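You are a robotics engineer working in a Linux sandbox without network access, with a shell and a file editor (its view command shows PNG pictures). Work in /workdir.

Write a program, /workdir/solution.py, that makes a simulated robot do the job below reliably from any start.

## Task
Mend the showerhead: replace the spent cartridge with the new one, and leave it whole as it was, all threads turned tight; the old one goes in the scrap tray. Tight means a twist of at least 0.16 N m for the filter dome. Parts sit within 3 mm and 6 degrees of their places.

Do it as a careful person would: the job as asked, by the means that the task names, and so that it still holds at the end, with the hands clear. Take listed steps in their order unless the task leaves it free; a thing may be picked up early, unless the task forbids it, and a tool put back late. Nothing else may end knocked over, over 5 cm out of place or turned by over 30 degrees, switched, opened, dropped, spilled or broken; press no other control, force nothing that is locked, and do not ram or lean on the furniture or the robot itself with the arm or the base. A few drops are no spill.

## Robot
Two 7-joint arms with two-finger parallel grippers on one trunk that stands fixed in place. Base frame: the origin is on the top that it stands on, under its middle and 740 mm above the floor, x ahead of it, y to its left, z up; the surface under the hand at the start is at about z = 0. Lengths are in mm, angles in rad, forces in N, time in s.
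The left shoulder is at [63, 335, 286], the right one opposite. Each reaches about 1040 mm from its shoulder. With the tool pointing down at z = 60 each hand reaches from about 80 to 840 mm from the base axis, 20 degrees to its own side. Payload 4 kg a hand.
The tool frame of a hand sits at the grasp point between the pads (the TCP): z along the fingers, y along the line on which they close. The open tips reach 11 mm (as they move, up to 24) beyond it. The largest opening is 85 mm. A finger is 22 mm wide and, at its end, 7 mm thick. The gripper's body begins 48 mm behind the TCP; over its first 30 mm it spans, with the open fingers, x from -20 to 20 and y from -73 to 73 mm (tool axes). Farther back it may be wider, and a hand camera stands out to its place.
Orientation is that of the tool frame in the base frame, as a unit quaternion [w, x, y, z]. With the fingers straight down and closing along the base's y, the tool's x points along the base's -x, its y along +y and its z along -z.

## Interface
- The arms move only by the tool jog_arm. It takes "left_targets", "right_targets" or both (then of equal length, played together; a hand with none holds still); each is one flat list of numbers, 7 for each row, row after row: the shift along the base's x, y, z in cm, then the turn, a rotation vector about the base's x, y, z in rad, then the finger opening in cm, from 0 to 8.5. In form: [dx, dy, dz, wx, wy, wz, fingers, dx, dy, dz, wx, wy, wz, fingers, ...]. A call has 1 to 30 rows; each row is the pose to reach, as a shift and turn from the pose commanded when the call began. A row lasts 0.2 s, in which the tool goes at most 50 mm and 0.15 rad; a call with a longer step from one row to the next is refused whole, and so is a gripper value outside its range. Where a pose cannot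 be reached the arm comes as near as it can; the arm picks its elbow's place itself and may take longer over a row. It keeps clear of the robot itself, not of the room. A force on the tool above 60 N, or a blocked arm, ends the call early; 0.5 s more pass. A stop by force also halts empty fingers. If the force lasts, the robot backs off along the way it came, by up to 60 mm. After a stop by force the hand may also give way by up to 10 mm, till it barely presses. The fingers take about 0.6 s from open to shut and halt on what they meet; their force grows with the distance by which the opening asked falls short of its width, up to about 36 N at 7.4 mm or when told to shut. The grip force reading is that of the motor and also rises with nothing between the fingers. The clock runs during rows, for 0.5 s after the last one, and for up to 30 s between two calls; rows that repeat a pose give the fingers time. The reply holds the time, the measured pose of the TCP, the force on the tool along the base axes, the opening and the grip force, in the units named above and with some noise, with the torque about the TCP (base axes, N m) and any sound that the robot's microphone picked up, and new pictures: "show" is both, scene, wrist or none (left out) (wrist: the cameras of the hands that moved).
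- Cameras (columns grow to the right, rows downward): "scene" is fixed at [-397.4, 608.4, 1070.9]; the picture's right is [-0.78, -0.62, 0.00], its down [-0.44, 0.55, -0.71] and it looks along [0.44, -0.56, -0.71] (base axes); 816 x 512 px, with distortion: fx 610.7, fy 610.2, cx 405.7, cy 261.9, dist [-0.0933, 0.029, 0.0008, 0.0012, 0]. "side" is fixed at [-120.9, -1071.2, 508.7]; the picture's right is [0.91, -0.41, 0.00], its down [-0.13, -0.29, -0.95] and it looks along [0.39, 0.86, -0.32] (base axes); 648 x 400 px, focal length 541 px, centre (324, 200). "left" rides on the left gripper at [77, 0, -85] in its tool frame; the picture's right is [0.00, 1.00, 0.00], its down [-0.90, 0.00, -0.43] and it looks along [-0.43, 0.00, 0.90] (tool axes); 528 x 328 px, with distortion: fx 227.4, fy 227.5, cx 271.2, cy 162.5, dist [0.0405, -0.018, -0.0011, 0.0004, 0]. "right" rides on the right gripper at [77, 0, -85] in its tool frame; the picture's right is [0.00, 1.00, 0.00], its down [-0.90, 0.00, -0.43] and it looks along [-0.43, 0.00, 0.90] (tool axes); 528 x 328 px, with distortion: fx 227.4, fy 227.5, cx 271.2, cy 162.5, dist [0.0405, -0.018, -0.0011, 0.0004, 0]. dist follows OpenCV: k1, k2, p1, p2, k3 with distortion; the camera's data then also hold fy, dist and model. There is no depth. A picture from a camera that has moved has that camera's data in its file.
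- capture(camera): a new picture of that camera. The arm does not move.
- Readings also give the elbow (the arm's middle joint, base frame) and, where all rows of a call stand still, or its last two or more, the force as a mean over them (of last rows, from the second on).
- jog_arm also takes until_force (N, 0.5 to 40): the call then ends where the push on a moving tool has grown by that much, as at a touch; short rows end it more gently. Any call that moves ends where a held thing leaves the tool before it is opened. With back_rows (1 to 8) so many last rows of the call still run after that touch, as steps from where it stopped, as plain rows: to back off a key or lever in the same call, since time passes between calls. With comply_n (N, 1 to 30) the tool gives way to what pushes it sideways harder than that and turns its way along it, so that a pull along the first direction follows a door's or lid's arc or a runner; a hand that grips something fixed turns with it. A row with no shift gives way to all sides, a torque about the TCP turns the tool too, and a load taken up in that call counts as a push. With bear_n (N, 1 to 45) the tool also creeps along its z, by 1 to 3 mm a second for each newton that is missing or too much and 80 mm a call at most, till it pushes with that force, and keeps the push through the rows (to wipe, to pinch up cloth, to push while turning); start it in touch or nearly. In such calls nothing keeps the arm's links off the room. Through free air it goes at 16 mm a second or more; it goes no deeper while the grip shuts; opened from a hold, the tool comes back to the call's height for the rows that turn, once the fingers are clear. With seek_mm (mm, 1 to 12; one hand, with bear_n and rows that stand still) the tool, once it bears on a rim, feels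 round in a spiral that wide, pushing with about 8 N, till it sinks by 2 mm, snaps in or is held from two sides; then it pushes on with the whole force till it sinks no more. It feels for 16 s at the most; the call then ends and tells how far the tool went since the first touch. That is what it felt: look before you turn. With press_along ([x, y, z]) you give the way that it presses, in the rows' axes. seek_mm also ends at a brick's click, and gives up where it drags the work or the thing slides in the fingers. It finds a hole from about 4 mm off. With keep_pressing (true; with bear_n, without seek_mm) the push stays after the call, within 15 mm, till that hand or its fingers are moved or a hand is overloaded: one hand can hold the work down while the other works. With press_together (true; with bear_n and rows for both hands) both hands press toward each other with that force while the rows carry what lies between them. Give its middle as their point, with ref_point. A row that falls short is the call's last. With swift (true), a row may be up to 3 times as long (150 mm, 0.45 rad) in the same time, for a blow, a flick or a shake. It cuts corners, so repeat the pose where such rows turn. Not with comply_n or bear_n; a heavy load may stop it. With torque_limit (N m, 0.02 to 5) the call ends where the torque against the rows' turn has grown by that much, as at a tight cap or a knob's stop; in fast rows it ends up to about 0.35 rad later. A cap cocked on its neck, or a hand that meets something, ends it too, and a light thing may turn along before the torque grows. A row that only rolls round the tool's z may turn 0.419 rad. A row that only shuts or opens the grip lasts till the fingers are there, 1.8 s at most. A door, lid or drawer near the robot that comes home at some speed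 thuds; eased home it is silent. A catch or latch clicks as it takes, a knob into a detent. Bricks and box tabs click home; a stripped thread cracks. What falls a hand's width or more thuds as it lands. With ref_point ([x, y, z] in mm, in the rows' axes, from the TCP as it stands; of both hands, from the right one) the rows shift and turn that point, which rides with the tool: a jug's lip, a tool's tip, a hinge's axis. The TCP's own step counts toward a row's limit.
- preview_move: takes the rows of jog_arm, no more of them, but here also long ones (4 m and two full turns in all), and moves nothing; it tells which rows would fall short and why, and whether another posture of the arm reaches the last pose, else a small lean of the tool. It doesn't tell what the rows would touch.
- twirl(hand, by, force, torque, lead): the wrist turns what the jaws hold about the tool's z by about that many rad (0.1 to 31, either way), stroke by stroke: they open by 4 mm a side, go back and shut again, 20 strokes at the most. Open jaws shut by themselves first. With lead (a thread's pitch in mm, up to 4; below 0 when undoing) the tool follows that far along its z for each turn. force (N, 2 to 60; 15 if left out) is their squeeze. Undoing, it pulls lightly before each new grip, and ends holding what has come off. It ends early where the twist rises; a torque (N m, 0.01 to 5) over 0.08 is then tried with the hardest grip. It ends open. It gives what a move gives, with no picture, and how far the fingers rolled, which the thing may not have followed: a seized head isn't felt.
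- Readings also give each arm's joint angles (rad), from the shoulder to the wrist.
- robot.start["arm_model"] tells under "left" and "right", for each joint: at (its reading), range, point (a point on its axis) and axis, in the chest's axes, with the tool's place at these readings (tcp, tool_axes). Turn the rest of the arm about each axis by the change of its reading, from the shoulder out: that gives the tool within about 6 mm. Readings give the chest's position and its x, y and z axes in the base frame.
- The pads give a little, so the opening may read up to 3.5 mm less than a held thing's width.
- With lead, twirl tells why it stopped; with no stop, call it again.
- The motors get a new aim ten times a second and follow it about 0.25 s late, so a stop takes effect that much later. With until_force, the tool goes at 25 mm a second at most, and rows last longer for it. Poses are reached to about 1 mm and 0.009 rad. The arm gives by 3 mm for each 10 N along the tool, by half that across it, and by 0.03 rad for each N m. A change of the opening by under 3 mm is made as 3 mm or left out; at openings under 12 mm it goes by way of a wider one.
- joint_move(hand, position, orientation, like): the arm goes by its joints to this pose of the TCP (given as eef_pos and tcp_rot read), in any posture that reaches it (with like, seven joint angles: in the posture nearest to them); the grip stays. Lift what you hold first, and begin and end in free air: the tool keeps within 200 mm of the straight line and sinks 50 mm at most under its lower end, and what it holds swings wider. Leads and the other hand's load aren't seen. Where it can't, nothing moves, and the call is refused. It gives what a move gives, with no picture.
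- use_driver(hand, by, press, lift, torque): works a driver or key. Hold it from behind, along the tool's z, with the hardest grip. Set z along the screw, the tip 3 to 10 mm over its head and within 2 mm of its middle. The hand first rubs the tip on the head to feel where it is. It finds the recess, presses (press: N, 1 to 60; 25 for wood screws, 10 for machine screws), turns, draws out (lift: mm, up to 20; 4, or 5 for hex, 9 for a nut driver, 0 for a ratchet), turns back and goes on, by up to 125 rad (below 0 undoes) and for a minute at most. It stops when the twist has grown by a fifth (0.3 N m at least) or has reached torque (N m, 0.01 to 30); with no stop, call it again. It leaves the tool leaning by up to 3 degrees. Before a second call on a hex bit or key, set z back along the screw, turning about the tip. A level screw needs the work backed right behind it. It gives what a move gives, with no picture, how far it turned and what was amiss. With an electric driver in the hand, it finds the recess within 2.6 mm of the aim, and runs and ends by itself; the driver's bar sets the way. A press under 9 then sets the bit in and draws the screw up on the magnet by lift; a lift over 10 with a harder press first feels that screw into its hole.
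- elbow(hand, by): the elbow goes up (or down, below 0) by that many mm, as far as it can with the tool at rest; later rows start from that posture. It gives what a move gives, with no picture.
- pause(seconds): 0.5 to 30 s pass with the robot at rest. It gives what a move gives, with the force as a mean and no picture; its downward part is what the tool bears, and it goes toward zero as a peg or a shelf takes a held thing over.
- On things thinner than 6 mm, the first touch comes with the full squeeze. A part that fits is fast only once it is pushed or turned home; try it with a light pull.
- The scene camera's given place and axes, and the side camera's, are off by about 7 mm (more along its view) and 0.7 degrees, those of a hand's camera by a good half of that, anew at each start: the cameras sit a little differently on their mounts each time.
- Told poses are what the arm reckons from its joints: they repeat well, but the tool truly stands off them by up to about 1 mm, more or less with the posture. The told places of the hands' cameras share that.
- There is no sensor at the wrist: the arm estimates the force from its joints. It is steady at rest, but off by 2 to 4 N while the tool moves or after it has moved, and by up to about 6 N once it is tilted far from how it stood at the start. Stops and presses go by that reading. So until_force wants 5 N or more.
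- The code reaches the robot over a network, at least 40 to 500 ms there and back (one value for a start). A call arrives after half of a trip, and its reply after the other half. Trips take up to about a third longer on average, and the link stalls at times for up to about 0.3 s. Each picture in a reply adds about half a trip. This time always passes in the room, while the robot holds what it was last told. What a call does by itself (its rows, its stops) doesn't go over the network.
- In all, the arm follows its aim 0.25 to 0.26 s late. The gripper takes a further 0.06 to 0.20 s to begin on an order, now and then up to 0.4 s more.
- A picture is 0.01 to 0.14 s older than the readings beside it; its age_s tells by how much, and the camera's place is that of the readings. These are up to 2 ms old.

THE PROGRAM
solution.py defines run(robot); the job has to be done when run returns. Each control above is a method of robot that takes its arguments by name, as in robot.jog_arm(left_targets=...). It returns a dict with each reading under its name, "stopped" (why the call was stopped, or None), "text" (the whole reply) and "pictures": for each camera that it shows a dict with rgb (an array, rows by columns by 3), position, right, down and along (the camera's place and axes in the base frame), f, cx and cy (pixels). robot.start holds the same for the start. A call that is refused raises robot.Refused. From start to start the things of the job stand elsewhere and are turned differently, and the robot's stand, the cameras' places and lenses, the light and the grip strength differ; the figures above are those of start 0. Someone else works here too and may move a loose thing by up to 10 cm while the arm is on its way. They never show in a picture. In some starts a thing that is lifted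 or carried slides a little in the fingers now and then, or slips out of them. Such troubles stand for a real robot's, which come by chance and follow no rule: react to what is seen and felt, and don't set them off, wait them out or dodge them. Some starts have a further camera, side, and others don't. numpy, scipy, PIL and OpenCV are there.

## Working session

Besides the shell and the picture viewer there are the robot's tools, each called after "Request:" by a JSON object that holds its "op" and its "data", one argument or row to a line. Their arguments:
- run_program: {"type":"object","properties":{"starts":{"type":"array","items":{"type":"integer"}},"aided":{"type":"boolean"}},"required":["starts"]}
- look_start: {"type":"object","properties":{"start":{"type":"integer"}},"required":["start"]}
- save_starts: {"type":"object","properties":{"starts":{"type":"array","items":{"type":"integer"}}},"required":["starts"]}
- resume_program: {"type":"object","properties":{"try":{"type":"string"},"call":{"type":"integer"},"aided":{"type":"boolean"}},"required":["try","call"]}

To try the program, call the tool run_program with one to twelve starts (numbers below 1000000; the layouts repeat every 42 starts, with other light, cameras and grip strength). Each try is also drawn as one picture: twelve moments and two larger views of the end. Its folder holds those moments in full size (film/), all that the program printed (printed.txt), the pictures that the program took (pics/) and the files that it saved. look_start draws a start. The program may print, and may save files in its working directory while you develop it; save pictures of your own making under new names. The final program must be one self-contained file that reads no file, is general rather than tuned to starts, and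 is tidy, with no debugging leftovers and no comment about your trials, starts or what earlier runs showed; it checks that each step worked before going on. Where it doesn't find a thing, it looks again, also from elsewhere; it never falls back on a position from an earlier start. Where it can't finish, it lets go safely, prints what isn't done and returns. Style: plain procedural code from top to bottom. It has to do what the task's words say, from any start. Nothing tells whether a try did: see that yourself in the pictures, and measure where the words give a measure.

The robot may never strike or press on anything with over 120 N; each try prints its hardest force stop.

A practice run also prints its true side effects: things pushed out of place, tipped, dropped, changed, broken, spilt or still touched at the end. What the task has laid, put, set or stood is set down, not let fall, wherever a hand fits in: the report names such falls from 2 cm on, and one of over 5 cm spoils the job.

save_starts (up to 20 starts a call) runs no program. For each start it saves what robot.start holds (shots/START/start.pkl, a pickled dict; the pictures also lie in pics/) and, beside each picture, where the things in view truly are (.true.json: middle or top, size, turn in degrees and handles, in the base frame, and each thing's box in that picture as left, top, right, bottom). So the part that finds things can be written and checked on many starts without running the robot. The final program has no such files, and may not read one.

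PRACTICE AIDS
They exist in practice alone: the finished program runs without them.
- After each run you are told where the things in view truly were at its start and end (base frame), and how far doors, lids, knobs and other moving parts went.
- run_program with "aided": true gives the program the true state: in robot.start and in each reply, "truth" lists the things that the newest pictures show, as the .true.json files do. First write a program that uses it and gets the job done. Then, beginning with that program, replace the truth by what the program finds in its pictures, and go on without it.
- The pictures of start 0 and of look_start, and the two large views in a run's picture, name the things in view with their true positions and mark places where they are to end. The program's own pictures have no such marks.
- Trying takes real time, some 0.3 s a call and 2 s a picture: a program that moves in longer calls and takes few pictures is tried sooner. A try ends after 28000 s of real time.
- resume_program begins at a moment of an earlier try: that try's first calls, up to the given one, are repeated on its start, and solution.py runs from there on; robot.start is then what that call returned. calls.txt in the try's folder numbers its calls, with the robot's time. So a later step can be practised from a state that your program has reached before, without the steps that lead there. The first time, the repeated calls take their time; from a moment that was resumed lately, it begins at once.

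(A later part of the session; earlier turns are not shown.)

```bash
cd /workdir && sed -n 1,520p src/core.py
```

```text
"""Mend the showerhead: swap its spent filter cartridge for the new one.

Lengths are in mm and angles in rad, in the robot's base frame.
A hand's "stance" is (x, y, z, heading, lean): where its TCP is, which way its camera
stands out, and how far its wrist leans that way. The jaws always close along a level line.
A thing's "place" is (x, y, z, heading, tilt): where its middle is, and which way and
how far its axis is tipped.
"""
from types import SimpleNamespace

import cv2
import numpy as np
from scipy import ndimage
from scipy.optimize import least_squares
from scipy.spatial.distance import cdist
from scipy.spatial.transform import Rotation

HANDS = ('left', 'right')
UP = np.array([0.0, 0.0, 1.0, 0.0, 0.0])
QUARTER = np.pi / 2
NOSE_DOWN = 1.25 * QUARTER  # the tilt of a dome that lies on its shoulder and its nut
VIVID = ('blue', 'brown', 'red')
HEADINGS = np.arange(-np.pi, np.pi, np.pi / 12)
LEANS = (0, -0.3, 0.3, -0.55, 0.55, -0.8, 0.8)
NEW, SPENT = 'new cartridge', 'spent cartridge'
WHOLE = [NEW, 'cap', 'dome']  # the parts of the mended showerhead, from below

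UPPER_ARM, FOREARM, WRIST = 421, 314, 309
PALM = 48                # the palm lies so far behind the TCP
WIDE = 85                # the largest opening
HIGH = 360               # a TCP height that clears everything on the table
TALL = 290               # the height assumed for anything unknown on the table
MAST = [(0, 0, 0, 0, 54, 100), (-85, 0, 52, 0, 36, 112), (0, 0, -200, 0, 26, np.inf)]

THREAD_TURN = 15.8       # from the start of the dome's thread to its seat
THREAD_RISE = 5.0
THREAD_PITCH = 2.0
PRESS = 16               # N on the dome, so that the table holds the body against the twist
TIGHT = 0.3              # N m; well over what the job asks for
HARD_STOP = 0.45         # N m; only the very end of the thread gives such a twist
TRAY_FLOOR = 4

CELL = 5                 # the table is mapped in cells of this size
GROUND = np.stack(np.meshgrid(np.arange(-400.0, 800, CELL), np.arange(-950.0, 950, CELL),
                              [0.0], indexing='ij'), -1)[:, :, 0]


def circle(radius, z, count=24):
    angles = np.arange(count) * 2 * np.pi / count
    return np.c_[radius * np.cos(angles), radius * np.sin(angles), np.full(count, z)]


def drum(radius, low, high):
    return np.r_[circle(radius, low), circle(radius, high)]


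def box(xs, ys, zs):
    return np.array([(x, y, z) for x in xs for y in ys for z in zs], float)


# Heights count from each thing's foot. "pieces" are convex and listed from below, each with
# whether it shows the thing's colour (upright chrome walls only mirror the table). "ring" is a
# crisp circle (radius, height), "seat" the foot's height in the showerhead, "entry" the height
# at which the foot starts to engage, "pinch" where the pads take hold, "girth" the width there
# and "slide" how far the part can slide down before it leaves the pads.
CARTRIDGE = dict(radius=20.5, height=66, seat=28, entry=62, pinch=44, girth=41, slide=22, ring=(20.5, 56),
                 pieces=[(drum(20.5, 0, 56), 1), (drum(9, 56, 66), 1)])
THINGS = {
    'body': SimpleNamespace(colour='chrome', radius=55, height=62, pinch=45, girth=56, ring=(55, 9),
                            pieces=[(drum(55, 0, 9), 0), (circle(55, 9), 1), (drum(28, 30, 62), 0)]),
    'tray': SimpleNamespace(colour='red', radius=62, height=30, ring=None,
                            pieces=[(np.r_[box((-75, 75), (-55, 55), (30,)),
                                           box((-68, 68), (-48, 48), (0,))], 1)]),
    NEW: SimpleNamespace(colour='white', **CARTRIDGE),
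    SPENT: SimpleNamespace(colour='brown', **CARTRIDGE),
    'cap': SimpleNamespace(colour='blue', radius=20.5, height=14, seat=84, entry=94, pinch=11, girth=41,
                           slide=14, ring=(17.5, 14), pieces=[(drum(20.5, 0, 14), 1)]),
    'dome': SimpleNamespace(colour='chrome', radius=28, height=83, seat=52 + THREAD_RISE, entry=98,
                            pinch=26, girth=56, slide=30, ring=(8.4, 83),
                            pieces=[(drum(28, 0, 44), 0), (circle(27, 45), 1),
                                    (drum(14, 56, 83), 0), (circle(13, 83), 1)]),
}
STRAINER = [(circle(18, 14), 0), (circle(14, 14), 2)]  # the cap's top face; 2 marks where the colour must not show

now = SimpleNamespace()  # the newest readings, and all that is known of the table


class Mishap(Exception):
    """A step went wrong and may be tried again."""


class Impasse(Exception):
    """The job cannot be finished."""


# ---------------------------------------------------------------- geometry

def tipped(heading, tilt):
    """Rotation matrices that tip z by `tilt` toward `heading`."""
    ch, sh, ct, st = np.cos(heading), np.sin(heading), np.cos(tilt), np.sin(tilt)
    return np.stack([np.stack([ch * ct, -sh, ch * st], -1),
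                     np.stack([sh * ct, ch, sh * st], -1),
                     np.stack([-st, 0 * st, ct], -1)], -2)


def attitude(stances):
    """The tool's axes, as columns, in each stance."""
    return tipped(stances[..., 3], stances[..., 4]) * [1, -1, -1]


def wrists(stances):
    return stances[..., :3] - WRIST * attitude(stances)[..., 2]


def wrapped(angle):
    return (angle + np.pi) % (2 * np.pi) - np.pi


def apart(one, other):
    """The level distance between places or stances."""
    return np.linalg.norm(np.asarray(one)[..., :2] - np.asarray(other)[..., :2], axis=-1)


def subdivide(corners, step, turn):
    """Evenly spaced stances along a line through the given ones."""
    corners = np.array(corners, float)
    moves = np.diff(corners, axis=0)
    rows = np.maximum(np.linalg.norm(moves[:, :3], axis=1) / step, np.hypot(*moves[:, 3:].T) / turn)
    marks = np.r_[0, np.cumsum(rows + 1e-9)]
    along = np.linspace(0, marks[-1], int(np.ceil(marks[-1])) + 1)
    return np.column_stack([np.interp(along, marks, column) for column in corners.T])


def climb(score, start, steps):
    """Pattern search for the highest score; returns it and where it is."""
    best, value = start, score(start)
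    for scale in (1, 0.5, 0.25, 0.125):
        for _ in range(12):
            trials = [best + sign * scale * step for step in steps for sign in (1, -1)]
            values = [score(trial) for trial in trials]
            if max(values) <= value:
                break
            best, value = trials[np.argmax(values)], max(values)
    return value, best


def points_of(name, place, points):
    """Points given in a thing's own frame, in the base frame."""
    return (points - [0, 0, THINGS[name].height / 2]) @ tipped(place[3], place[4]).T + place[:3]


def half_height(name, tilt):
    thing = THINGS[name]
    return thing.height / 2 * abs(np.cos(tilt)) + thing.radius * abs(np.sin(tilt))


def resting(name, xy, floor=0, heading=0, tilt=0):
    height = THINGS[name].radius if tilt == NOSE_DOWN else half_height(name, tilt)
    return np.array([xy[0], xy[1], floor + height, heading, tilt], float)


def seated(name, body=None):
    """The place of a part in the showerhead."""
    return resting(name, now.places['body'] if body is None else body, THINGS[name].seat + now.proud.get(name, 0))


def place_of(name):
    return seated(name) if name in now.stack else now.places[name]


def top_of(name):
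    """The height of a thing's top; for the body, with all that is stacked in it."""
    if name == 'body' and now.stack:
        return top_of(now.stack[-1])
    place = place_of(name)
    return place[2] + half_height(name, place[4])


def in_tray(xy):
    tray = now.places['tray']
    local = (np.r_[xy[:2], 0] - tray[:3]) @ tipped(tray[3], 0.0)
    return abs(local[0]) < 70 and abs(local[1]) < 50


def is_held(name):
    return now.held is not None and now.held.name == name


def standing_about():
    """The loose things whose places are known."""
    return [name for name in now.places if name not in now.lost and name not in now.stack and not is_held(name)]


def accounted_for():
    """The loose things and the parts in the showerhead, as far as their places are known."""
    loose = standing_about()
    return loose + now.stack if 'body' in loose else loose


def unstack(name):
    """Stop counting a part as sitting in the showerhead."""
    now.places[name] = seated(name)
    now.stack.remove(name)
    now.proud.pop(name, 0)
    now.secured.discard(name)
    now.askew.discard(name)


def lose(name):
    """Note that a thing is not where it was thought to be."""
    if name in now.stack:
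        unstack(name)
    now.lost.add(name)


def refute(name):
    """Lose a thing, and be wary of finding it at the same place again."""
    now.refuted.append((name, place_of(name)))
    lose(name)


def count_askew(name):
    """Take a part to lie on the showerhead in some unknown way."""
    if name not in now.stack:
        now.stack.append(name)
    now.lost.discard(name)
    now.askew.add(name)
    now.proud[name] = (THINGS[name].entry - THINGS[name].seat) / 3


# ---------------------------------------------------------------- moving the arms

def act(control, **arguments):
    """Call one of the robot's controls, keep its readings and notice a part that got away."""
    try:
        now.reading = getattr(now.robot, control)(**arguments)
    except now.robot.Refused as refusal:
        raise Mishap(f'{control} was refused: {refusal}') from refusal
    held = now.held
    if held and ('left the tool' in (now.reading['stopped'] or '')
                 or width(held.hand) < THINGS[held.name].girth - 5):
        now.places[held.name] = resting(held.name, held_place())
        now.held = None
        lose(held.name)
        raise Mishap(f'the {held.name} slipped out of the fingers')
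    return now.reading['stopped']


def width(hand):
    return now.reading[hand + '_gripper_width']


def tool_pose(hand):
    w, x, y, z = now.reading[hand + '_tcp_rot']
    return np.array(now.reading[hand + '_eef_pos'], float), Rotation.from_quat([x, y, z, w]).as_matrix()


def other_than(hand):
    return HANDS[1 - HANDS.index(hand)]


def side(hand):
    return 1 if hand == 'left' else -1


def azimuth(hand, points):
    offset = np.asarray(points)[..., :2] - now.shoulder[hand][:2]
    return np.arctan2(offset[..., 1], offset[..., 0])


def stance_of(hand):
    """The measured stance, its heading counted so that the last joint's stop is never passed."""
    position, axes = tool_pose(hand)
    near = azimuth(hand, position - WRIST * axes[:, 2]) - side(hand) * now.reading[hand + '_joint angles'][6]
    heading = near + wrapped(np.arctan2(axes[0, 1], -axes[1, 1]) - near)
    return np.r_[position, heading, np.arctan2(-axes[2, 0], -axes[2, 2])]


def held_place():
    """Where the middle of the held part is."""
    position, axes = tool_pose(now.held.hand)
    return position + axes @ now.held.middle


def rows_to(hand, stances):
    position, axes = tool_pose(hand)
    turns = Rotation.from_matrix(attitude(stances) @ axes.T).as_rotvec()
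    for previous, turn in zip(turns, turns[1:]):
        if np.linalg.norm(turn - previous) > np.pi:  # carry on past half a turn
            turn *= 1 - 2 * np.pi / np.linalg.norm(turn)
    rows = np.c_[(stances[:, :3] - position) / 10, turns, np.full(len(stances), now.opening[hand] / 10)]
    return {hand + '_targets': rows.ravel().tolist()}


def stand_still(hand, rows, **options):
    return act('jog_arm', **{hand + '_targets': [0, 0, 0, 0, 0, 0, now.opening[hand] / 10] * rows}, **options)


def set_fingers(hand, opening):
    now.opening[hand] = float(min(opening, WIDE))
    stand_still(hand, 3)


def glide(hand, corners, step=35, touch=None):
    """Move through the given stances. With `touch` (N), tell whether a touch ended the move."""
    path = subdivide([stance_of(hand), *corners], step, 0.13)[1:]
    for first in range(0, len(path), 20):
        part = path[first:first + 20]
        stopped = act('jog_arm', **rows_to(hand, part), **({'until_force': touch} if touch else {}))
        if stopped and touch:
            return True
        miss = np.abs(stance_of(hand) - part[-1])
        if stopped or miss[:3].max() > 12 or miss[3:].max() > 0.1:
            raise Mishap(f'the {hand} arm fell short: {stopped or "out of reach"}')
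    return False


def feel_down(hand, stance, beyond):
    """Lower a hand until it touches, at most `beyond` under a stance. Tells whether it did.

    The force reading is rough, so a touch that comes early counts only if it repeats.
    """
    last = np.inf
    while glide(hand, [stance - beyond * UP], step=3, touch=6):
        height = stance_of(hand)[2]
        if height < stance[2] + 2 or height > last - 1.5:
            return True
        last = height
    return False


def posture(hand, stances):
    """Elbow-up joint angles for each stance, and how strained they are (inf: out of reach)."""
    axes = attitude(stances)
    wrist = wrists(stances) - now.shoulder[hand]
    span, bearing = np.linalg.norm(wrist, axis=1), np.arctan2(wrist[:, 1], wrist[:, 0])
    elbow = np.arccos(np.clip((span ** 2 - UPPER_ARM ** 2 - FOREARM ** 2) / (2 * UPPER_ARM * FOREARM), -1, 1))
    pitch = np.arccos(wrist[:, 2] / span) - np.arctan2(FOREARM * np.sin(elbow), UPPER_ARM + FOREARM * np.cos(elbow))
    local = tipped(bearing, pitch + elbow).transpose(0, 2, 1) @ axes
    swivel = np.arctan2(local[:, 1, 2], local[:, 0, 2])
    bend = np.arccos(np.clip(local[:, 2, 2], -1, 1))
    roll = np.arctan2(-local[:, 2, 1], local[:, 2, 0])
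    sign = side(hand)
    joints = np.c_[-sign * bearing, pitch, 0 * span, elbow, sign * swivel, bend, sign * roll]
    fits = ((span > 238) & (span < 730) & (pitch > -0.3) & (bend > 0.12 + 0.2 * abs(swivel)) & (bend < 2.0)
            & (abs(swivel) < 2.0) & (abs(roll) < 2.7) & (abs(bearing) < 2.3))
    strain = ((roll / 2.5) ** 2 + (swivel / 1.2) ** 2 + 3 * stances[:, 4] ** 2
              + 2 * np.exp((238 - span) / 30) + 2 * np.exp((span - 730) / 40))
    return joints, np.where(fits, strain, np.inf)


def mind_elbow(hand):
    """Raise an elbow that has swung out to the side, where it might meet the room."""
    bearing = azimuth(hand, wrists(stance_of(hand)))
    if abs((now.reading[hand + '_elbow'] - now.shoulder[hand]) @ [-np.sin(bearing), np.cos(bearing), 0]) > 60:
        act('elbow', hand=hand, by=300)


# ---------------------------------------------------------------- seeing

def ramp(values, low, high):
    return np.clip((values - low) / (high - low), 0, 1)


def tones(rgb):
    """Red against blue, green against both, and lightness, all as logarithms."""
    red, green, blue = np.log(cv2.GaussianBlur(rgb.astype(np.float32), (0, 0), 0.7) + 8).transpose(2, 0, 1)
    return np.dstack([red - blue, green - (red + blue) / 2, (red + green + blue) / 3])


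def table_tone(pictures):
    """The table is the bluest large surface that a camera sees."""
    pixels = np.concatenate([tones(picture['rgb'])[:190].reshape(-1, 3) for picture in pictures])
    pixels = pixels[pixels[:, 2] > np.median(pixels[:, 2]) - 0.5]
    return np.median(pixels[abs(pixels[:, 0] - np.percentile(pixels[:, 0], 12)) < 0.07], axis=0)


def camera_of(picture, mount):
    """A picture's camera, shifted and turned by the error of its mount."""
    axes = np.array([picture['right'], picture['down'], picture['along']]).T
    return SimpleNamespace(
        position=picture['position'] + axes @ mount[:3], axes=axes @ Rotation.from_rotvec(mount[3:]).as_matrix(),
        matrix=np.array([[picture['f'], 0, picture['cx']], [0, picture.get('fy', picture['f']), picture['cy']],
                         [0, 0, 1]]),
        dist=np.array(picture.get('dist', [0] * 5), float))


def project(camera, points):
    local = (points - camera.position) @ camera.axes
    x, y = np.moveaxis(local[..., :2] / np.maximum(local[..., 2:], 1), -1, 0)
    k1, k2, p1, p2, k3 = camera.dist
    r2 = np.minimum(x * x + y * y, 3)
    radial = 1 + r2 * (k1 + r2 * (k2 + r2 * k3)) + 2 * (p1 * np.clip(y, -2, 2) + p2 * np.clip(x, -2, 2))
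    bent = np.stack([x * radial + p2 * r2, y * radial + p1 * r2], -1)
    return bent * camera.matrix.diagonal()[:2] + camera.matrix[:2, 2]


def back_project(camera, pixels, z):
    """Where the rays through some pixels come down to the height z."""
    flat = cv2.undistortPoints(pixels.reshape(-1, 1, 2).astype(float), camera.matrix, camera.dist)[:, 0]
    rays = np.c_[flat, np.ones(len(flat))] @ camera.axes.T
    return (camera.position + rays * ((z - camera.position[2]) / rays[:, 2:]))[:, :2]


def sample(image, pixels):
    return ndimage.map_coordinates(image.astype(np.float32), [pixels[..., 1], pixels[..., 0]], order=1)


def fill(canvas, pixels, value):
    """Paint the convex hull of some pixels."""
    corners = np.round(np.clip(pixels, -3000, 3000) * 16).astype(np.int32)
    cv2.fillConvexPoly(canvas, cv2.convexHull(corners), value, cv2.LINE_8, 4)


def disc(radius):
    return cv2.getStructuringElement(cv2.MORPH_ELLIPSE, (2 * radius + 1,) * 2)


def fingertip(opening):
    """How far the tips reach beyond the TCP."""
    return min(11 + (WIDE - opening) / 4, 24)


def snapshot(hand):
    picture = now.robot.capture(camera=hand)['pictures'][hand]
    return SimpleNamespace(hand=hand, picture=picture, tool=tool_pose(hand), opening=width(hand))


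def robot_blocks():
    """Convex blocks round the mast and the arms' bases."""
    blocks = [drum(54, 0, 40), drum(46, 40, 80)] + [box(xs, (-30, 30), (75, 112)) for xs in ((-110, 0), (0, 80))]
    blocks += [drum(22, z, z + 40) - [0.33 * (z - 80), 0, 0] for z in range(100, 400, 40)]
    return blocks + [drum(48 if z < 200 else 85, z, z + 40) + shoulder * [1, 1, 0]
                     for shoulder in now.shoulder.values() for z in range(0, 360, 40)]


def develop(view):
    """Add a snapshot's camera, its colour classes and the pixels that the robot leaves clear."""
    view.camera = camera_of(view.picture, now.mount[view.hand])
    position, axes = view.tool
    half, tip = view.opening / 2, fingertip(view.opening) - 3
    blocks = [block * [1, sign, 1] for sign in (1, -1)
              for block in (box((-11, 11), (half, half + 10), (tip - 38, tip)),
                            box((-19, 19), (half + 3, 72), (-62, tip - 36)))]
    blocks.append(box((-20, 20), (-40, 40), (-62, -PALM)))
    hidden = np.zeros(view.picture['rgb'].shape[:2], np.uint8)
    for block in blocks + ([now.held.rims] if now.held and now.held.hand == view.hand else []):
        fill(hidden, project(view.camera, position + block @ axes.T), 1)
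    view.past_hand = cv2.dilate(hidden, disc(4)) == 0
    for block in robot_blocks():
        if ((block - view.camera.position) @ view.camera.axes[:, 2]).min() > 15:
            fill(hidden, project(view.camera, block), 1)
    view.clear = cv2.dilate(hidden, disc(4)) == 0

    tone = tones(view.picture['rgb']) - now.tone[view.hand]
    alike = view.clear & (abs(tone[..., 0]) < 0.07) & (abs(tone[..., 1]) < 0.035) & (tone[..., 2] > -0.7)
    drift = np.median(tone[alike], axis=0) if alike.sum() > 3000 else np.zeros(3)
    warm, green, light = (tone - drift).transpose(2, 0, 1)
    neutral, vivid = ramp(warm, 0.06, 0.18) * ramp(-warm, -0.75, -0.55), ramp(warm, 0.6, 0.85)
    view.colour = {'chrome': np.maximum(neutral, ramp(-light, 0.9, 1.2) * (1 - vivid) * ramp(warm, -0.2, -0.1)),
                   'white': cv2.morphologyEx(neutral * ramp(light, -0.7, -0.45), cv2.MORPH_CLOSE, disc(3)),
                   'blue': ramp(-warm, 0.1, 0.3),
                   'red': vivid * ramp(-green, 0.14, 0.24),
                   'brown': vivid * ramp(green, -0.14, -0.06)}
    view.table = view.clear & (abs(warm) < 0.11) & (green > -0.04) & (light > -0.8)
    view.beyond = view.clear & (warm > 0.7)
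    view.darkness = -light
    rgb = view.picture['rgb'].astype(np.float32) + 8
    view.warmth = rgb[..., 0] - np.exp(now.tone[view.hand][0] + drift[0]) * rgb[..., 2]
    return view


def covered_by(view, places):
    """The pixels that things may take up at these places."""
    canvas = np.zeros(view.clear.shape, np.uint8)
    for name, place in places.items():
        for piece, _ in THINGS[name].pieces:
            fill(canvas, project(view.camera, points_of(name, place, piece)), 1)
    return cv2.dilate(canvas, disc(2)) > 0


def appearance(name, place, camera):
    """The convex pieces that a thing shows to a camera, each with whether it shows the thing's colour."""
    thing, axes = THINGS[name], tipped(place[3], place[4])
    eye = (camera.position - place[:3]) @ axes + [0, 0, thing.height / 2]
    if name != 'dome':
        return thing.pieces + STRAINER if name == 'cap' and eye[2] > thing.height else thing.pieces
    if place[4] == 0:
        return thing.pieces[1:]
    pieces = [(drum(28, 0, 44), 0), (drum(22, 44, 52), 0), (drum(13, 68, 83), 0), (circle(28, 0), int(eye[2] < 0))]
    for radius, low, high in ((8, 54, 68), (13, 68, 83), (28, 0, 44)):
        wall = drum(radius, low, high)
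        normals, rays = wall * [1, 1, 0] / radius, eye - wall
        facing = (rays * normals).sum(1)
        mirrors_room = (facing > 0) & ((2 * facing[:, None] * normals - rays) @ axes[2] > 0)
        if mirrors_room.any():
            pieces.append((wall[mirrors_room], 1))
    return pieces


def shows_inlet(view, place):
    """The share of an upright dome's inlet that shows dark, or that the hand hides."""
    inlet, rim = project(view.camera, points_of('dome', place, np.array([circle(4, 83), circle(10.7, 83)])))
    darkness = sample(view.darkness, inlet)
    return np.mean((darkness > np.minimum(sample(view.darkness, rim) + 0.5, 0.9)) | (sample(view.past_hand, inlet) < 1))


def agreement(view, name, place, usable, caution):
    """How much more of its colour shows within a thing's outline than around it; -1 if out of sight.

    With `caution`, the share of the outline that cannot be seen counts against it.
    """
    thing = THINGS[name]
    offset, height = apart(place, view.camera.position), view.camera.position[2] - place[2]
    if offset > max(2.2 * height, 150):
        return -1
    outlines = [(project(view.camera, points_of(name, place, piece)), shows)
                for piece, shows in appearance(name, place, view.camera)]
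    if name == 'body':
        outlines += [(project(view.camera, points_of(part, seated(part, place), piece)), 0)
```

```bash
cd /workdir && sed -n 520,1000p src/core.py
```

```text
        outlines += [(project(view.camera, points_of(part, seated(part, place), piece)), 0)
                     for part in now.stack for piece, _ in THINGS[part].pieces]
    pixels = np.concatenate([outline for outline, _ in outlines])
    band = max(2, int(6 * view.camera.matrix[0, 0] / np.linalg.norm(place[:3] - view.camera.position)))
    low, high = pixels.min(0) - band, pixels.max(0) + band + 1
    (left, top), (right, bottom) = np.clip([low, high], 0, usable.shape[::-1]).astype(int)
    in_frame = (right - left) * (bottom - top) / np.prod(high - low)
    if in_frame < 0.6:
        return -1
    inside, whole = np.zeros((2, bottom - top, right - left), np.uint8)
    for outline, shows in outlines:
        fill(inside, outline - (left, top), shows)
        fill(whole, outline - (left, top), 1)
    usable, colour = usable[top:bottom, left:right], view.colour[thing.colour][top:bottom, left:right]
    wider = cv2.dilate(whole, disc(band))
    within, around, amiss = usable & (inside == 1), usable & (wider > whole), usable & (inside == 2)
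    if within.sum() < np.clip(0.5 * (inside == 1).sum(), 12, 600) or around.sum() < 12:
        return -1
    against = colour[around].mean() + colour[amiss].sum() / (amiss.sum() + 5)
    if name == 'dome' and place[4] == 0 and offset < 2 * (height - thing.height / 2):
        against += 0.25 - 0.35 * shows_inlet(view, place)
    unseen = 1 - in_frame * usable[wider > 0].mean()
    return max(float(colour[within].mean() - against - caution * unseen), -0.9)


def likely_spots(view, name, usable):
    """A few spots on the table where a patch of a thing's colour and size shows."""
    thing = THINGS[name]
    height = {'body': 9, 'dome': 40}.get(name, thing.height / 2)
    pixels = project(view.camera, GROUND + [0, 0, height])
    colour = view.colour[thing.colour] * usable
    if name == 'cap':
        colour = cv2.dilate(colour, disc(4))  # from above, its colour is only a thin rim
    colour = sample(colour, pixels)
    reach = round(thing.radius / CELL)
    core, wide = (cv2.filter2D(colour, -1, disc(r) / disc(r).sum()) for r in (reach, 2 * reach))
    response = (core - wide) * now.top
    peaks = np.argwhere((response == ndimage.maximum_filter(response, reach + 2)) & (response > 0.15))
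    return [GROUND[tuple(peak)] for peak in sorted(peaks, key=lambda peak: -response[tuple(peak)])[:5]]


def ways_to_rest(name, xy):
    if name == 'body':
        return [resting(name, xy)]
    if name == 'tray':
        return [resting(name, xy, heading=heading) for heading in HEADINGS[:12]]
    floor = TRAY_FLOOR if 'tray' in now.places and in_tray(xy) else 0
    on_end = (0, np.pi) if name == 'cap' else (0,)
    on_side, off_centre = ((QUARTER, NOSE_DOWN), 20) if name == 'dome' else ((QUARTER,), 3)
    return ([resting(name, xy, floor, 0, tilt) for tilt in on_end]
            + [resting(name, xy + offset, floor, np.arctan2(offset[1], offset[0]), tilt)
               for tilt in on_side for offset in circle(off_centre, 0, 12)])


def ring_edge(view, name, place, reach):
    """Pixels on an upright thing's crisp circle, sought within `reach` of where it should be."""
    radius, z = THINGS[name].ring
    offsets = np.arange(-reach, reach + 0.1, 0.25)
    spokes = np.stack([points_of(name, place, circle(radius + offset, z, 72)) for offset in offsets], 1)
    pixels = project(view.camera, spokes)
    profile = sample(view.darkness if name == 'dome' else view.warmth, pixels)
    fall = -ndimage.gaussian_filter(profile, (0.7, 3), (0, 1), mode=('wrap', 'nearest'))
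    spoke, steepest = np.arange(72), fall.argmax(1)
    edge, strength = pixels[spoke, steepest], fall[spoke, steepest]
    clear = view.past_hand if name in ('cap', 'dome') else view.clear
    return edge[(steepest > 0) & (steepest < len(offsets) - 1) & (sample(clear, edge) > 0.99)
                & (strength > max(0.3 * np.percentile(strength, 75), 1e-3))]


def ring_misses(camera, name, place, edge):
    radius, z = THINGS[name].ring
    return apart(back_project(camera, edge, place[2] - THINGS[name].height / 2 + z), place) - radius


def pinpoint(view, name, place):
    """An upright thing's place, fitted to its crisp circle; None if the circle isn't there."""
    for reach in (5, 2):
        edge = ring_edge(view, name, place, reach)
        if len(edge) < 24:
            return None
        fit = least_squares(lambda xy: ring_misses(view.camera, name, np.r_[xy, place[2:]], edge),
                            place[:2], loss='cauchy', f_scale=0.6)
        place = np.r_[fit.x, place[2:]]
    return place if (abs(fit.fun) < 1.0).sum() >= 24 else None


def sprawls(view, name, place, usable):
    """Whether the patch of colour under a find reaches far beyond it, as at the corner of something large."""
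    patches, _ = ndimage.label(usable & (view.colour[THINGS[name].colour] > 0.5))
    outline = covered_by(view, {name: place})
    patch = patches == np.bincount(patches[outline & (patches > 0)], minlength=1).argmax()
    return (patch & ~outline).sum() > 1.5 * outline.sum()


def doubt(name, place, views, usable):
    """How much it speaks against a find that it lies where it cannot, or where something else was before."""
    refuted = any(other == name and apart(place, spot) < 20 for other, spot in now.refuted)
    in_body = name != 'body' and 'body' in standing_about() and apart(place, now.places['body']) < 48
    unsure = len(views) == 1 and (on_map(now.to_unknown, place) < 8 or sprawls(views[0], name, place, usable[0]))
    return 1.0 * (in_body or not on_map(now.top, place)) + 0.3 * refuted + 0.3 * unsure


def recognise(views, name, thorough):
    """Look for a thing in some views: (agreement, place), the agreement -1 if its place is out of sight."""
    others = {other: place_of(other) for other in accounted_for()
              if other not in (name, 'tray') and not (name == 'body' and other in now.stack)}
    colour = THINGS[name].colour
    usable = [view.clear & ~covered_by(view, others) | view.past_hand & (view.colour[colour] > 0.5) & (colour in VIVID)
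              for view in views]

    def score(place, caution=0):
        values = np.array([agreement(view, name, place, mask, caution) for view, mask in zip(views, usable)])
        values = values[values > -1]
        if not len(values):
            return -1
        return values.mean() + 0.04 * (len(values) - 1) - 0.08 * (place[4] > 0)

    def fitted(place):
        shifts = [np.r_[shift, 0, 0] for shift in circle(6, 0, 8)[:4]]
        turns = [np.array([0, 0, 0, 0.25, 0])] if name == 'tray' or 0 < place[4] < np.pi else []
        return climb(score, place, shifts + turns)

    fits = []
    if name in standing_about():
        if score(now.places[name]) == -1:
            return -1, None
        value, place = fitted(now.places[name])
        fits.append((value + 0.1, place))
    if thorough or not fits or fits[0][0] < 0.6:
        guesses = [place for view, mask in zip(views, usable)
                   for spot in likely_spots(view, name, mask) for place in ways_to_rest(name, spot)]
        guesses.sort(key=lambda place: -score(place, 1))
        places = [fitted(place)[1] for tilt, count in ((0, 3 * len(views)), (QUARTER, 4), (NOSE_DOWN, 4), (np.pi, 2))
                  for place in [guess for guess in guesses if guess[4] == tilt][:count]]
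        finds = [(score(place, 1 / len(views)), place) for place in places]
        fits += [(max(value - doubt(name, place, views, usable) - 0.2 * (not thorough), 0), place)
                 for value, place in finds
                 if not any(rival > value and apart(place, other) < 20 for rival, other in finds)]
    return max(fits, key=lambda fit: fit[0], default=(0, None))


def chart(view):
    """Add the table top and the open floor that a view shows to the map."""
    pixels = project(view.camera, GROUND)
    near = apart(GROUND, view.camera.position) < 2 * view.camera.position[2]
    upright = {name: place_of(name) for name in accounted_for() if place_of(name)[4] == 0}
    known = view.clear & covered_by(view, upright)
    now.table |= near & (sample(view.table, pixels) > 0.9)
    now.open |= near & (sample(view.table | view.beyond | known, pixels) > 0.9)

    robot = np.min([apart(GROUND, spot) for spot in [(0, 0), *now.shoulder.values()]], axis=0) < 85
    patches, _ = ndimage.label(ndimage.binary_opening(now.open | robot, disc(1)))
    free = ndimage.binary_closing(patches == np.bincount(patches[patches > 0]).argmax(), disc(4))
    room = np.zeros(free.shape, np.uint8)
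    fill(room, np.argwhere(free | now.visited)[:, ::-1], 1)
    now.to_unknown = ndimage.distance_transform_edt(free) * CELL - 8
    now.to_wall = ndimage.distance_transform_edt(room) * CELL - 8
    table = ndimage.binary_opening(now.table, disc(1))
    now.top = ndimage.distance_transform_edt(ndimage.distance_transform_edt(~table) * CELL < 80) * CELL > 75
    now.to_edge = ndimage.distance_transform_edt(now.top & free) * CELL


def on_map(field, points):
    cells = np.round((points[..., :2] - GROUND[0, 0, :2]) / CELL).astype(int)
    return field[tuple(np.moveaxis(np.clip(cells, 0, np.array(field.shape) - 1), -1, 0))]


def observe(hand, wanted=None):
    """Take a picture and bring the places of the things in it up to date; `view.seen` names them."""
    view = develop(snapshot(hand))
    view.seen = {'body'} if now.holder else set()
    for name in list(now.places):
        if name in now.stack or is_held(name) or name in view.seen or (now.holder and name != wanted):
            continue
        value, place = recognise([view], name, name == wanted)
        if value >= 0.5:
            close = np.linalg.norm(place[:3] - view.camera.position) < 330
            exact = pinpoint(view, name, place) if close and place[4] == 0 and THINGS[name].ring else None
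            now.places[name] = place if exact is None else exact
            now.lost.discard(name)
            view.seen.add(name)
        elif value > -1 and name == wanted and name not in now.lost:
            refute(name)
        elif value > 0.15 and name == wanted:
            now.hunches.append((value, place))
    chart(view)
    return view


def pad_mount(views):
    """The shift of a hand's camera on its mount, from the edges of its own dark pads."""
    light = np.max([tones(view.picture['rgb'])[..., 2] for view in views], axis=0)
    light = np.minimum(light, np.median(light[:190]) - 0.3)
    position, axes = views[0].tool
    half = views[0].opening / 2
    ends, backs = box(np.arange(-8, 9, 2), (-half, half), (7.5,)), box((-11,), (-half, half), np.arange(-22, 5, 3))
    edges = np.r_[ends, backs]
    outward = np.r_[np.tile([0, 0, 1.5], (len(ends), 1)), np.tile([-1.2, 0, 0], (len(backs), 1))]
    points = position + np.stack([edges + outward, edges - outward]) @ axes.T
    camera = camera_of(views[0].picture, np.zeros(6))
    shift = np.zeros(3)
    for step, count in ((1, 14), (0.2, 7)):
        shifts = shift + box(*[step * np.arange(-count, count + 1)] * 3)
        outside, inside = sample(light, project(camera, points[:, None] - (shifts @ camera.axes.T)[:, None]))
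        shift = shifts[(outside - inside).mean(1).argmax()]
    return np.r_[shift, 0, 0, 0]


def fit_mount(views, rings):
    """Refine a camera's mount from views of the showerhead's circles. Tells whether they agree."""
    hand, first = views[0].hand, views[0]
    start = now.mount[hand]
    pads = first.tool[0] + box((-11,), (-42.5, 42.5), (-20, 7.5)) @ first.tool[1].T
    pad_pixels = project(camera_of(first.picture, start), pads)
    guess = np.r_[start, now.places['body'][:2]]

    def misses(values):
        cameras = [camera_of(view.picture, values[:6]) for view in views]
        parts = [ring_misses(cameras[index], name, resting(name, values[6:], floor), edge) / 0.6
                 for index, name, floor, edge in edges]
        return np.concatenate([*parts, (project(cameras[0], pads) - pad_pixels).ravel(), values[3:6] / 0.007])

    for reach in (6, 3, 2):
        for view in views:
            view.camera = camera_of(view.picture, guess[:6])
        edges = [(index, name, floor, ring_edge(view, name, resting(name, guess[6:], floor), reach))
                 for index, view in enumerate(views) for name, floor in rings]
        if min(len(edge) for *_, edge in edges) < 20:
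            return False
        fit = least_squares(misses, guess, loss='soft_l1', x_scale=[1, 1, 1, 0.004, 0.004, 0.004, 1, 1])
        guess = fit.x
    if np.median(abs(fit.fun)) > 0.9:
        return False
    now.mount[hand], now.places['body'][:2] = guess[:6], guess[6:]
    return True


# ---------------------------------------------------------------- planning

def hand_shape(opening, held=None):
    """Upright drums (x, y, z, radius, depth) round the hand and what it holds, in the tool's frame."""
    half, tip = opening / 2, fingertip(opening)
    finger = np.array([(6, half + 3, tip - 5, 5), (-6, half + 3, tip - 5, 5), (0, half + 8, tip - 28, 12),
                       (0, 0.55 * half + 30, -45, 20), (0, 0.3 * half + 38, -78, 20), (58, 28, -152, 22)])
    balls = np.r_[finger, finger * [1, -1, 1, 1],
                  [(0, 0, -90, 40), (0, 0, -135, 40), (0, 0, -185, 42), (0, 0, -245, 44), (0, 0, -WRIST, 55),
                   (82, 0, -97, 22), (55, 0, -110, 12), (-45, 0, -92, 20), (-45, 0, -115, 20)]]
    shape = np.c_[balls, balls[:, 3]]
    if held:
        shape = np.r_[shape, np.c_[held.rims[::2], np.tile([3, held.leeway], (len(held.rims[::2]), 1))]]
    return shape


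def arm_balls(hand, stances, opening):
    """Balls (x, y, z, radius) round the hand and the forearm, which may swing, for each stance."""
    shape, joints = hand_shape(opening), posture(hand, stances)[0]
    centres = shape[:, :3] @ attitude(stances).transpose(0, 2, 1) + stances[:, None, :3]
    wrist = wrists(stances)
    elbow = now.shoulder[hand] + UPPER_ARM * tipped(-side(hand) * joints[:, 0], joints[:, 1])[:, :, 2]
    forearm = wrist[:, None] + (elbow - wrist)[:, None] * np.linspace(0.2, 1, 5)[:, None]
    radii = np.tile(np.r_[shape[:, 3], np.linspace(55, 80, 5)], (len(stances), 1))
    return np.dstack([np.concatenate([centres, forearm], 1), radii])


def between_arms(balls, others):
    """The least gap between each of one arm's sets of balls and each of the other's."""
    flat, flat_others = balls.reshape(-1, 4), others.reshape(-1, 4)
    spans = cdist(flat[:, :3], flat_others[:, :3]) - flat[:, 3:] - flat_others[:, 3]
    return spans.reshape(*balls.shape[:2], *others.shape[:2]).min((1, 3))


def crowding(hand, stances, others):
    """The cost of a hand's rising from each of its stances, beside each stance of the other hand."""
    beside = arm_balls(other_than(hand), others, THINGS['body'].girth)
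    gap = np.min([between_arms(arm_balls(hand, stances + rise * UP, 63), beside) for rise in (0, 35, 70)], axis=0)
    own, other = (np.arctan2(wrist[:, 1], wrist[:, 0]) for wrist in (wrists(stances), wrists(others)))
    crossed = side(hand) * (own[:, None] - other) < 0
    return np.where(gap < 5, np.inf, np.interp(gap, (5, 9, 30), (6, 2.5, 0)) + 4 * crossed)


def obstacles(ignore=()):
    """What stands on the table, as level capsules (x0, y0, x1, y1, radius, top)."""
    capsules = MAST + [(*shoulder[:2], *shoulder[:2], 52, np.inf) for shoulder in now.shoulder.values()]
    for name in set(standing_about()) - set(ignore):
        place, thing = now.places[name], THINGS[name]
        if name == 'tray':
            corners = points_of(name, place, box((-71, 71), (-51, 51), (0,))[[0, 1, 3, 2, 0]])[:, :2]
            capsules += [(*one, *other, 4, thing.height) for one, other in zip(corners, corners[1:])]
        elif name == 'body':
            capsules += [(*place[:2], *place[:2], radius, z) for radius, z in ((55, 14), (44, 30), (28, top_of(name)))]
        else:
            inset = min(thing.radius, thing.height) / 2
            ends = points_of(name, place, box((0,), (0,), (inset, thing.height - inset)))[:, :2]
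            capsules.append((*ends[0], *ends[1], thing.radius, top_of(name)))
    return np.array(capsules)


def gaps(points, capsules):
    """The level distance from each point to each capsule."""
    offset, along = points[..., None, :2] - capsules[:, :2], capsules[:, 2:4] - capsules[:, :2]
    share = np.clip((offset * along).sum(-1) / np.maximum((along ** 2).sum(-1), 1e-9), 0, 1)
    return np.linalg.norm(offset - share[..., None] * along, axis=-1) - capsules[:, 4]


def least_height(stances, shape, margin, ignore=()):
    """The lowest z at which the hand is clear, for the other values of each stance."""
    centres = shape[:, :3] @ attitude(stances).transpose(0, 2, 1) + stances[:, None, :3] * [1, 1, 0]
    reach, capsules = shape[:, 3] + margin, obstacles(ignore)
    below = np.where(gaps(centres, capsules) < reach[:, None], capsules[:, 5], 0).max(-1)
    below = np.where(on_map(now.to_unknown, centres) < reach, np.maximum(below, TALL), below)
    below = np.where(on_map(now.to_wall, centres) < reach, np.inf, below)
    return (below + shape[:, 4] - centres[..., 2]).max(-1)


def route(hand, goal, other_at=None, start=None, held=None):
    """A clear path for a hand to a stance, low if it carries a part; None if there is none.

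    Where the other hand is, where this one starts and what it holds are as they are now, unless given.
    """
    start = stance_of(hand) if start is None else start
    held = now.held if now.held and now.held.hand == hand else held
    opening = THINGS[held.name].girth if held else max(width(hand), now.opening[hand])
    shape = hand_shape(opening, held)
    other = other_than(hand)
    beside = arm_balls(other, (stance_of(other) if other_at is None else other_at)[None], width(other))
    detours = [np.zeros(3)] + [offset for radius in (70, 150, 250) for offset in circle(radius, 0, 8)]
    best, least = None, np.inf
    for detour in detours:
        via = (start + goal) / 2 + np.r_[detour, 0, 0]
        for corners in ([start, via, goal], [start, np.r_[via[:3], start[3:]], np.r_[via[:3], goal[3:]], goal]):
            path = subdivide(corners, 10, 0.1)
            floor = least_height(path, shape, 18)
            narrow = floor > np.maximum(path[:, 2], TALL - 90)
            floor = np.where(narrow, least_height(path, shape, 4), floor) + 6
            way = np.r_[0, np.cumsum(np.maximum(apart(path[1:], path[:-1]), 60 * abs(np.diff(path[:, 3]))))]
            if held:
                path[:, 2] = min(start[2], goal[2])
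            else:
                floor = np.maximum(floor, np.minimum(170, np.minimum(start[2] + way, goal[2] + way[-1] - way)))
            if floor.max() > HIGH + 40:
                continue
            slopes = floor - 1.5 * np.maximum(abs(way[:, None] - way) - 10, 0)
            path[:, 2] = np.maximum(path[:, 2], slopes.max(1))
            joints, strain = posture(hand, path[1:])
            if np.isinf(strain[2:]).any() or abs(np.diff(joints, axis=0)).max(initial=0) > 0.7:
                continue
            gap = between_arms(arm_balls(hand, path[::2], opening), beside)[:, 0]
            if gap.min() < min(0, gap[0] - 5):
                continue
            cost = way[-1] + 30 * narrow.sum() + (3 if held else 1) * path[:, 2].max()
            if cost < least:
                best, least = np.r_[path, [goal]], cost
            if not detour.any() and not narrow.any() and path[:, 2].max() < max(start[2], goal[2], 170) + 15:
                return best
    return best


def travel(hand, goal):
    path = route(hand, goal)
    if path is None:
        raise Mishap(f'there is no clear way for the {hand} hand')
    glide(hand, path)


def previews_well(paths):
    """Whether the hands can follow their paths, one after the other, without meeting a stop or the robot."""
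    targets = {}
    for turn, (hand, path) in enumerate(paths.items()):
        rows = subdivide([stance_of(hand), *path], 10, 0.05)
        progress = np.clip(np.linspace(0, len(paths), 31)[1:] - turn, 0, 1)
        targets.update(rows_to(hand, rows[np.round(progress * (len(rows) - 1)).astype(int)]))
    try:
        return 'fall short' not in now.robot.preview_move(**targets)['text']
    except now.robot.Refused:
        return False


def rise_to(hand, height):
    """Go straight up to a height or, where the arm would get stuck on the way, half as far as it can."""
    stance = stance_of(hand)
    for z in np.arange(height, stance[2] + 5, -15):
        above = np.r_[stance[:2], z, stance[3:]]
        if previews_well({hand: [above]}):
            glide(hand, [above if z == height else (stance + above) / 2])
            return


def park(hand):
    """Fold an arm away, high up and as far out to its own side as the room allows. Tells whether it could."""
    if hand in now.parked:
        return True
    mind_elbow(hand)
    for angle in side(hand) * np.radians(np.arange(100, -61, -20)):
        stance = np.r_[now.shoulder[hand][:2] + 290 * np.array([np.cos(angle), np.sin(angle)]), HIGH, angle, 0]
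        if least_height(stance[None], hand_shape(WIDE), 30)[0] < HIGH:
            path = route(hand, stance)
            if path is not None and previews_well({hand: path}):
                for first in range(0, len(path), 30):
                    glide(hand, path[first:first + 30], step=45)
                    mind_elbow(hand)
                now.parked.add(hand)
                return True
    return False


def make_way_for(hand):
    other = other_than(hand)
    if not (other == now.holder or park(other) or (park(hand) and park(other))):
        raise Mishap(f'there is no room to park the {other} arm')
    now.parked.discard(hand)
    mind_elbow(hand)


def aimed(hand, points, headings, lean, offset):
    """Stances that put a point of the tool's frame on any of `points`, with any of the headings."""
    stances = np.array([(*point[:3], heading, lean) for point in points for heading in headings], float)
    stances[:, :3] -= attitude(stances) @ offset
    bearing = azimuth(hand, wrists(stances))
    stances[:, 3] = bearing + wrapped(stances[:, 3] - bearing)
    return stances


def ranked(hand, stances, rise, shape, ignore=(), costs=0):
    """Those stances that are clear, and within reach up to `rise` above, best first, with their costs.

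    Stances that have been tried before cost more, so that a second try differs from the first.
    """
    costs = costs + np.maximum(posture(hand, stances)[1], posture(hand, stances + rise * UP)[1])
    stances, costs = stances[np.isfinite(costs)], costs[np.isfinite(costs)]
    if len(stances):
        for margin, penalty in ((4, np.inf), (12, 2), (25, 1)):
            costs = costs + np.where(least_height(stances, shape, margin, ignore) > stances[:, 2], penalty, 0)
        costs += 0.15 * abs(stances[:, 3] - stance_of(hand)[3])
        costs += sum(3 * (abs(stances - old) < [8, 8, 8, 0.4, 0.1]).all(1) for owner, old in now.tried if owner == hand)
        if now.holder:
            costs += crowding(hand, stances, stance_of(now.holder)[None])[:, 0]
    return [(costs[index], stances[index]) for index in np.argsort(costs) if np.isfinite(costs[index])]


def varied(choices):
    """The best few of some ranked stances, leaving out those that are much like a better one."""
    kept = []
    for _, stance in choices:
        if len(kept) < 12 and all(apart(stance, old) > 30 or abs(stance[3] - old[3]) > 0.4 for old in kept):
            kept.append(stance)
    return kept


def first_workable(hand, choices, rise):
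    """The first of the ranked stances that the hand can come down to from `rise` above.

    A held part is carried over tall things only if no low way leads to any of them.
    """
    high_ways = []
    for stance in varied(choices):
        make_way_for(hand)
        path = route(hand, stance + rise * UP)
        if path is not None and previews_well({hand: [*path, stance]}):
            if not now.held or path[:, 2].max() < TALL - 50:
                return stance
            high_ways.append(stance)
    return high_ways[0] if high_ways else None


def span_for(name):
    """The opening with which the fingers come down round a thing."""
    return WIDE if name in now.askew else THINGS[name].girth + 22


def hover_for(name, goal):
    """How far above its place at the goal a carried part clears everything there."""
    thing = THINGS[name]
    walls = {'body': thing.entry - thing.seat, 'tray': THINGS['tray'].height - TRAY_FLOOR, 'table': 0}
    return walls[goal] + thing.slide + 8


def hold_for(name, place, stance):
    """How a part at `place` sits in a hand that closes on it in `stance`, squared and centred by the jaws."""
    thing, axes = THINGS[name], attitude(stance)
    tilt = QUARTER if place[4] == NOSE_DOWN else place[4]  # a quarter turn lets it settle on its foot, too
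    turn = axes.T @ tipped(stance[3], np.copysign(tilt, np.cos(place[3] - stance[3])))
```

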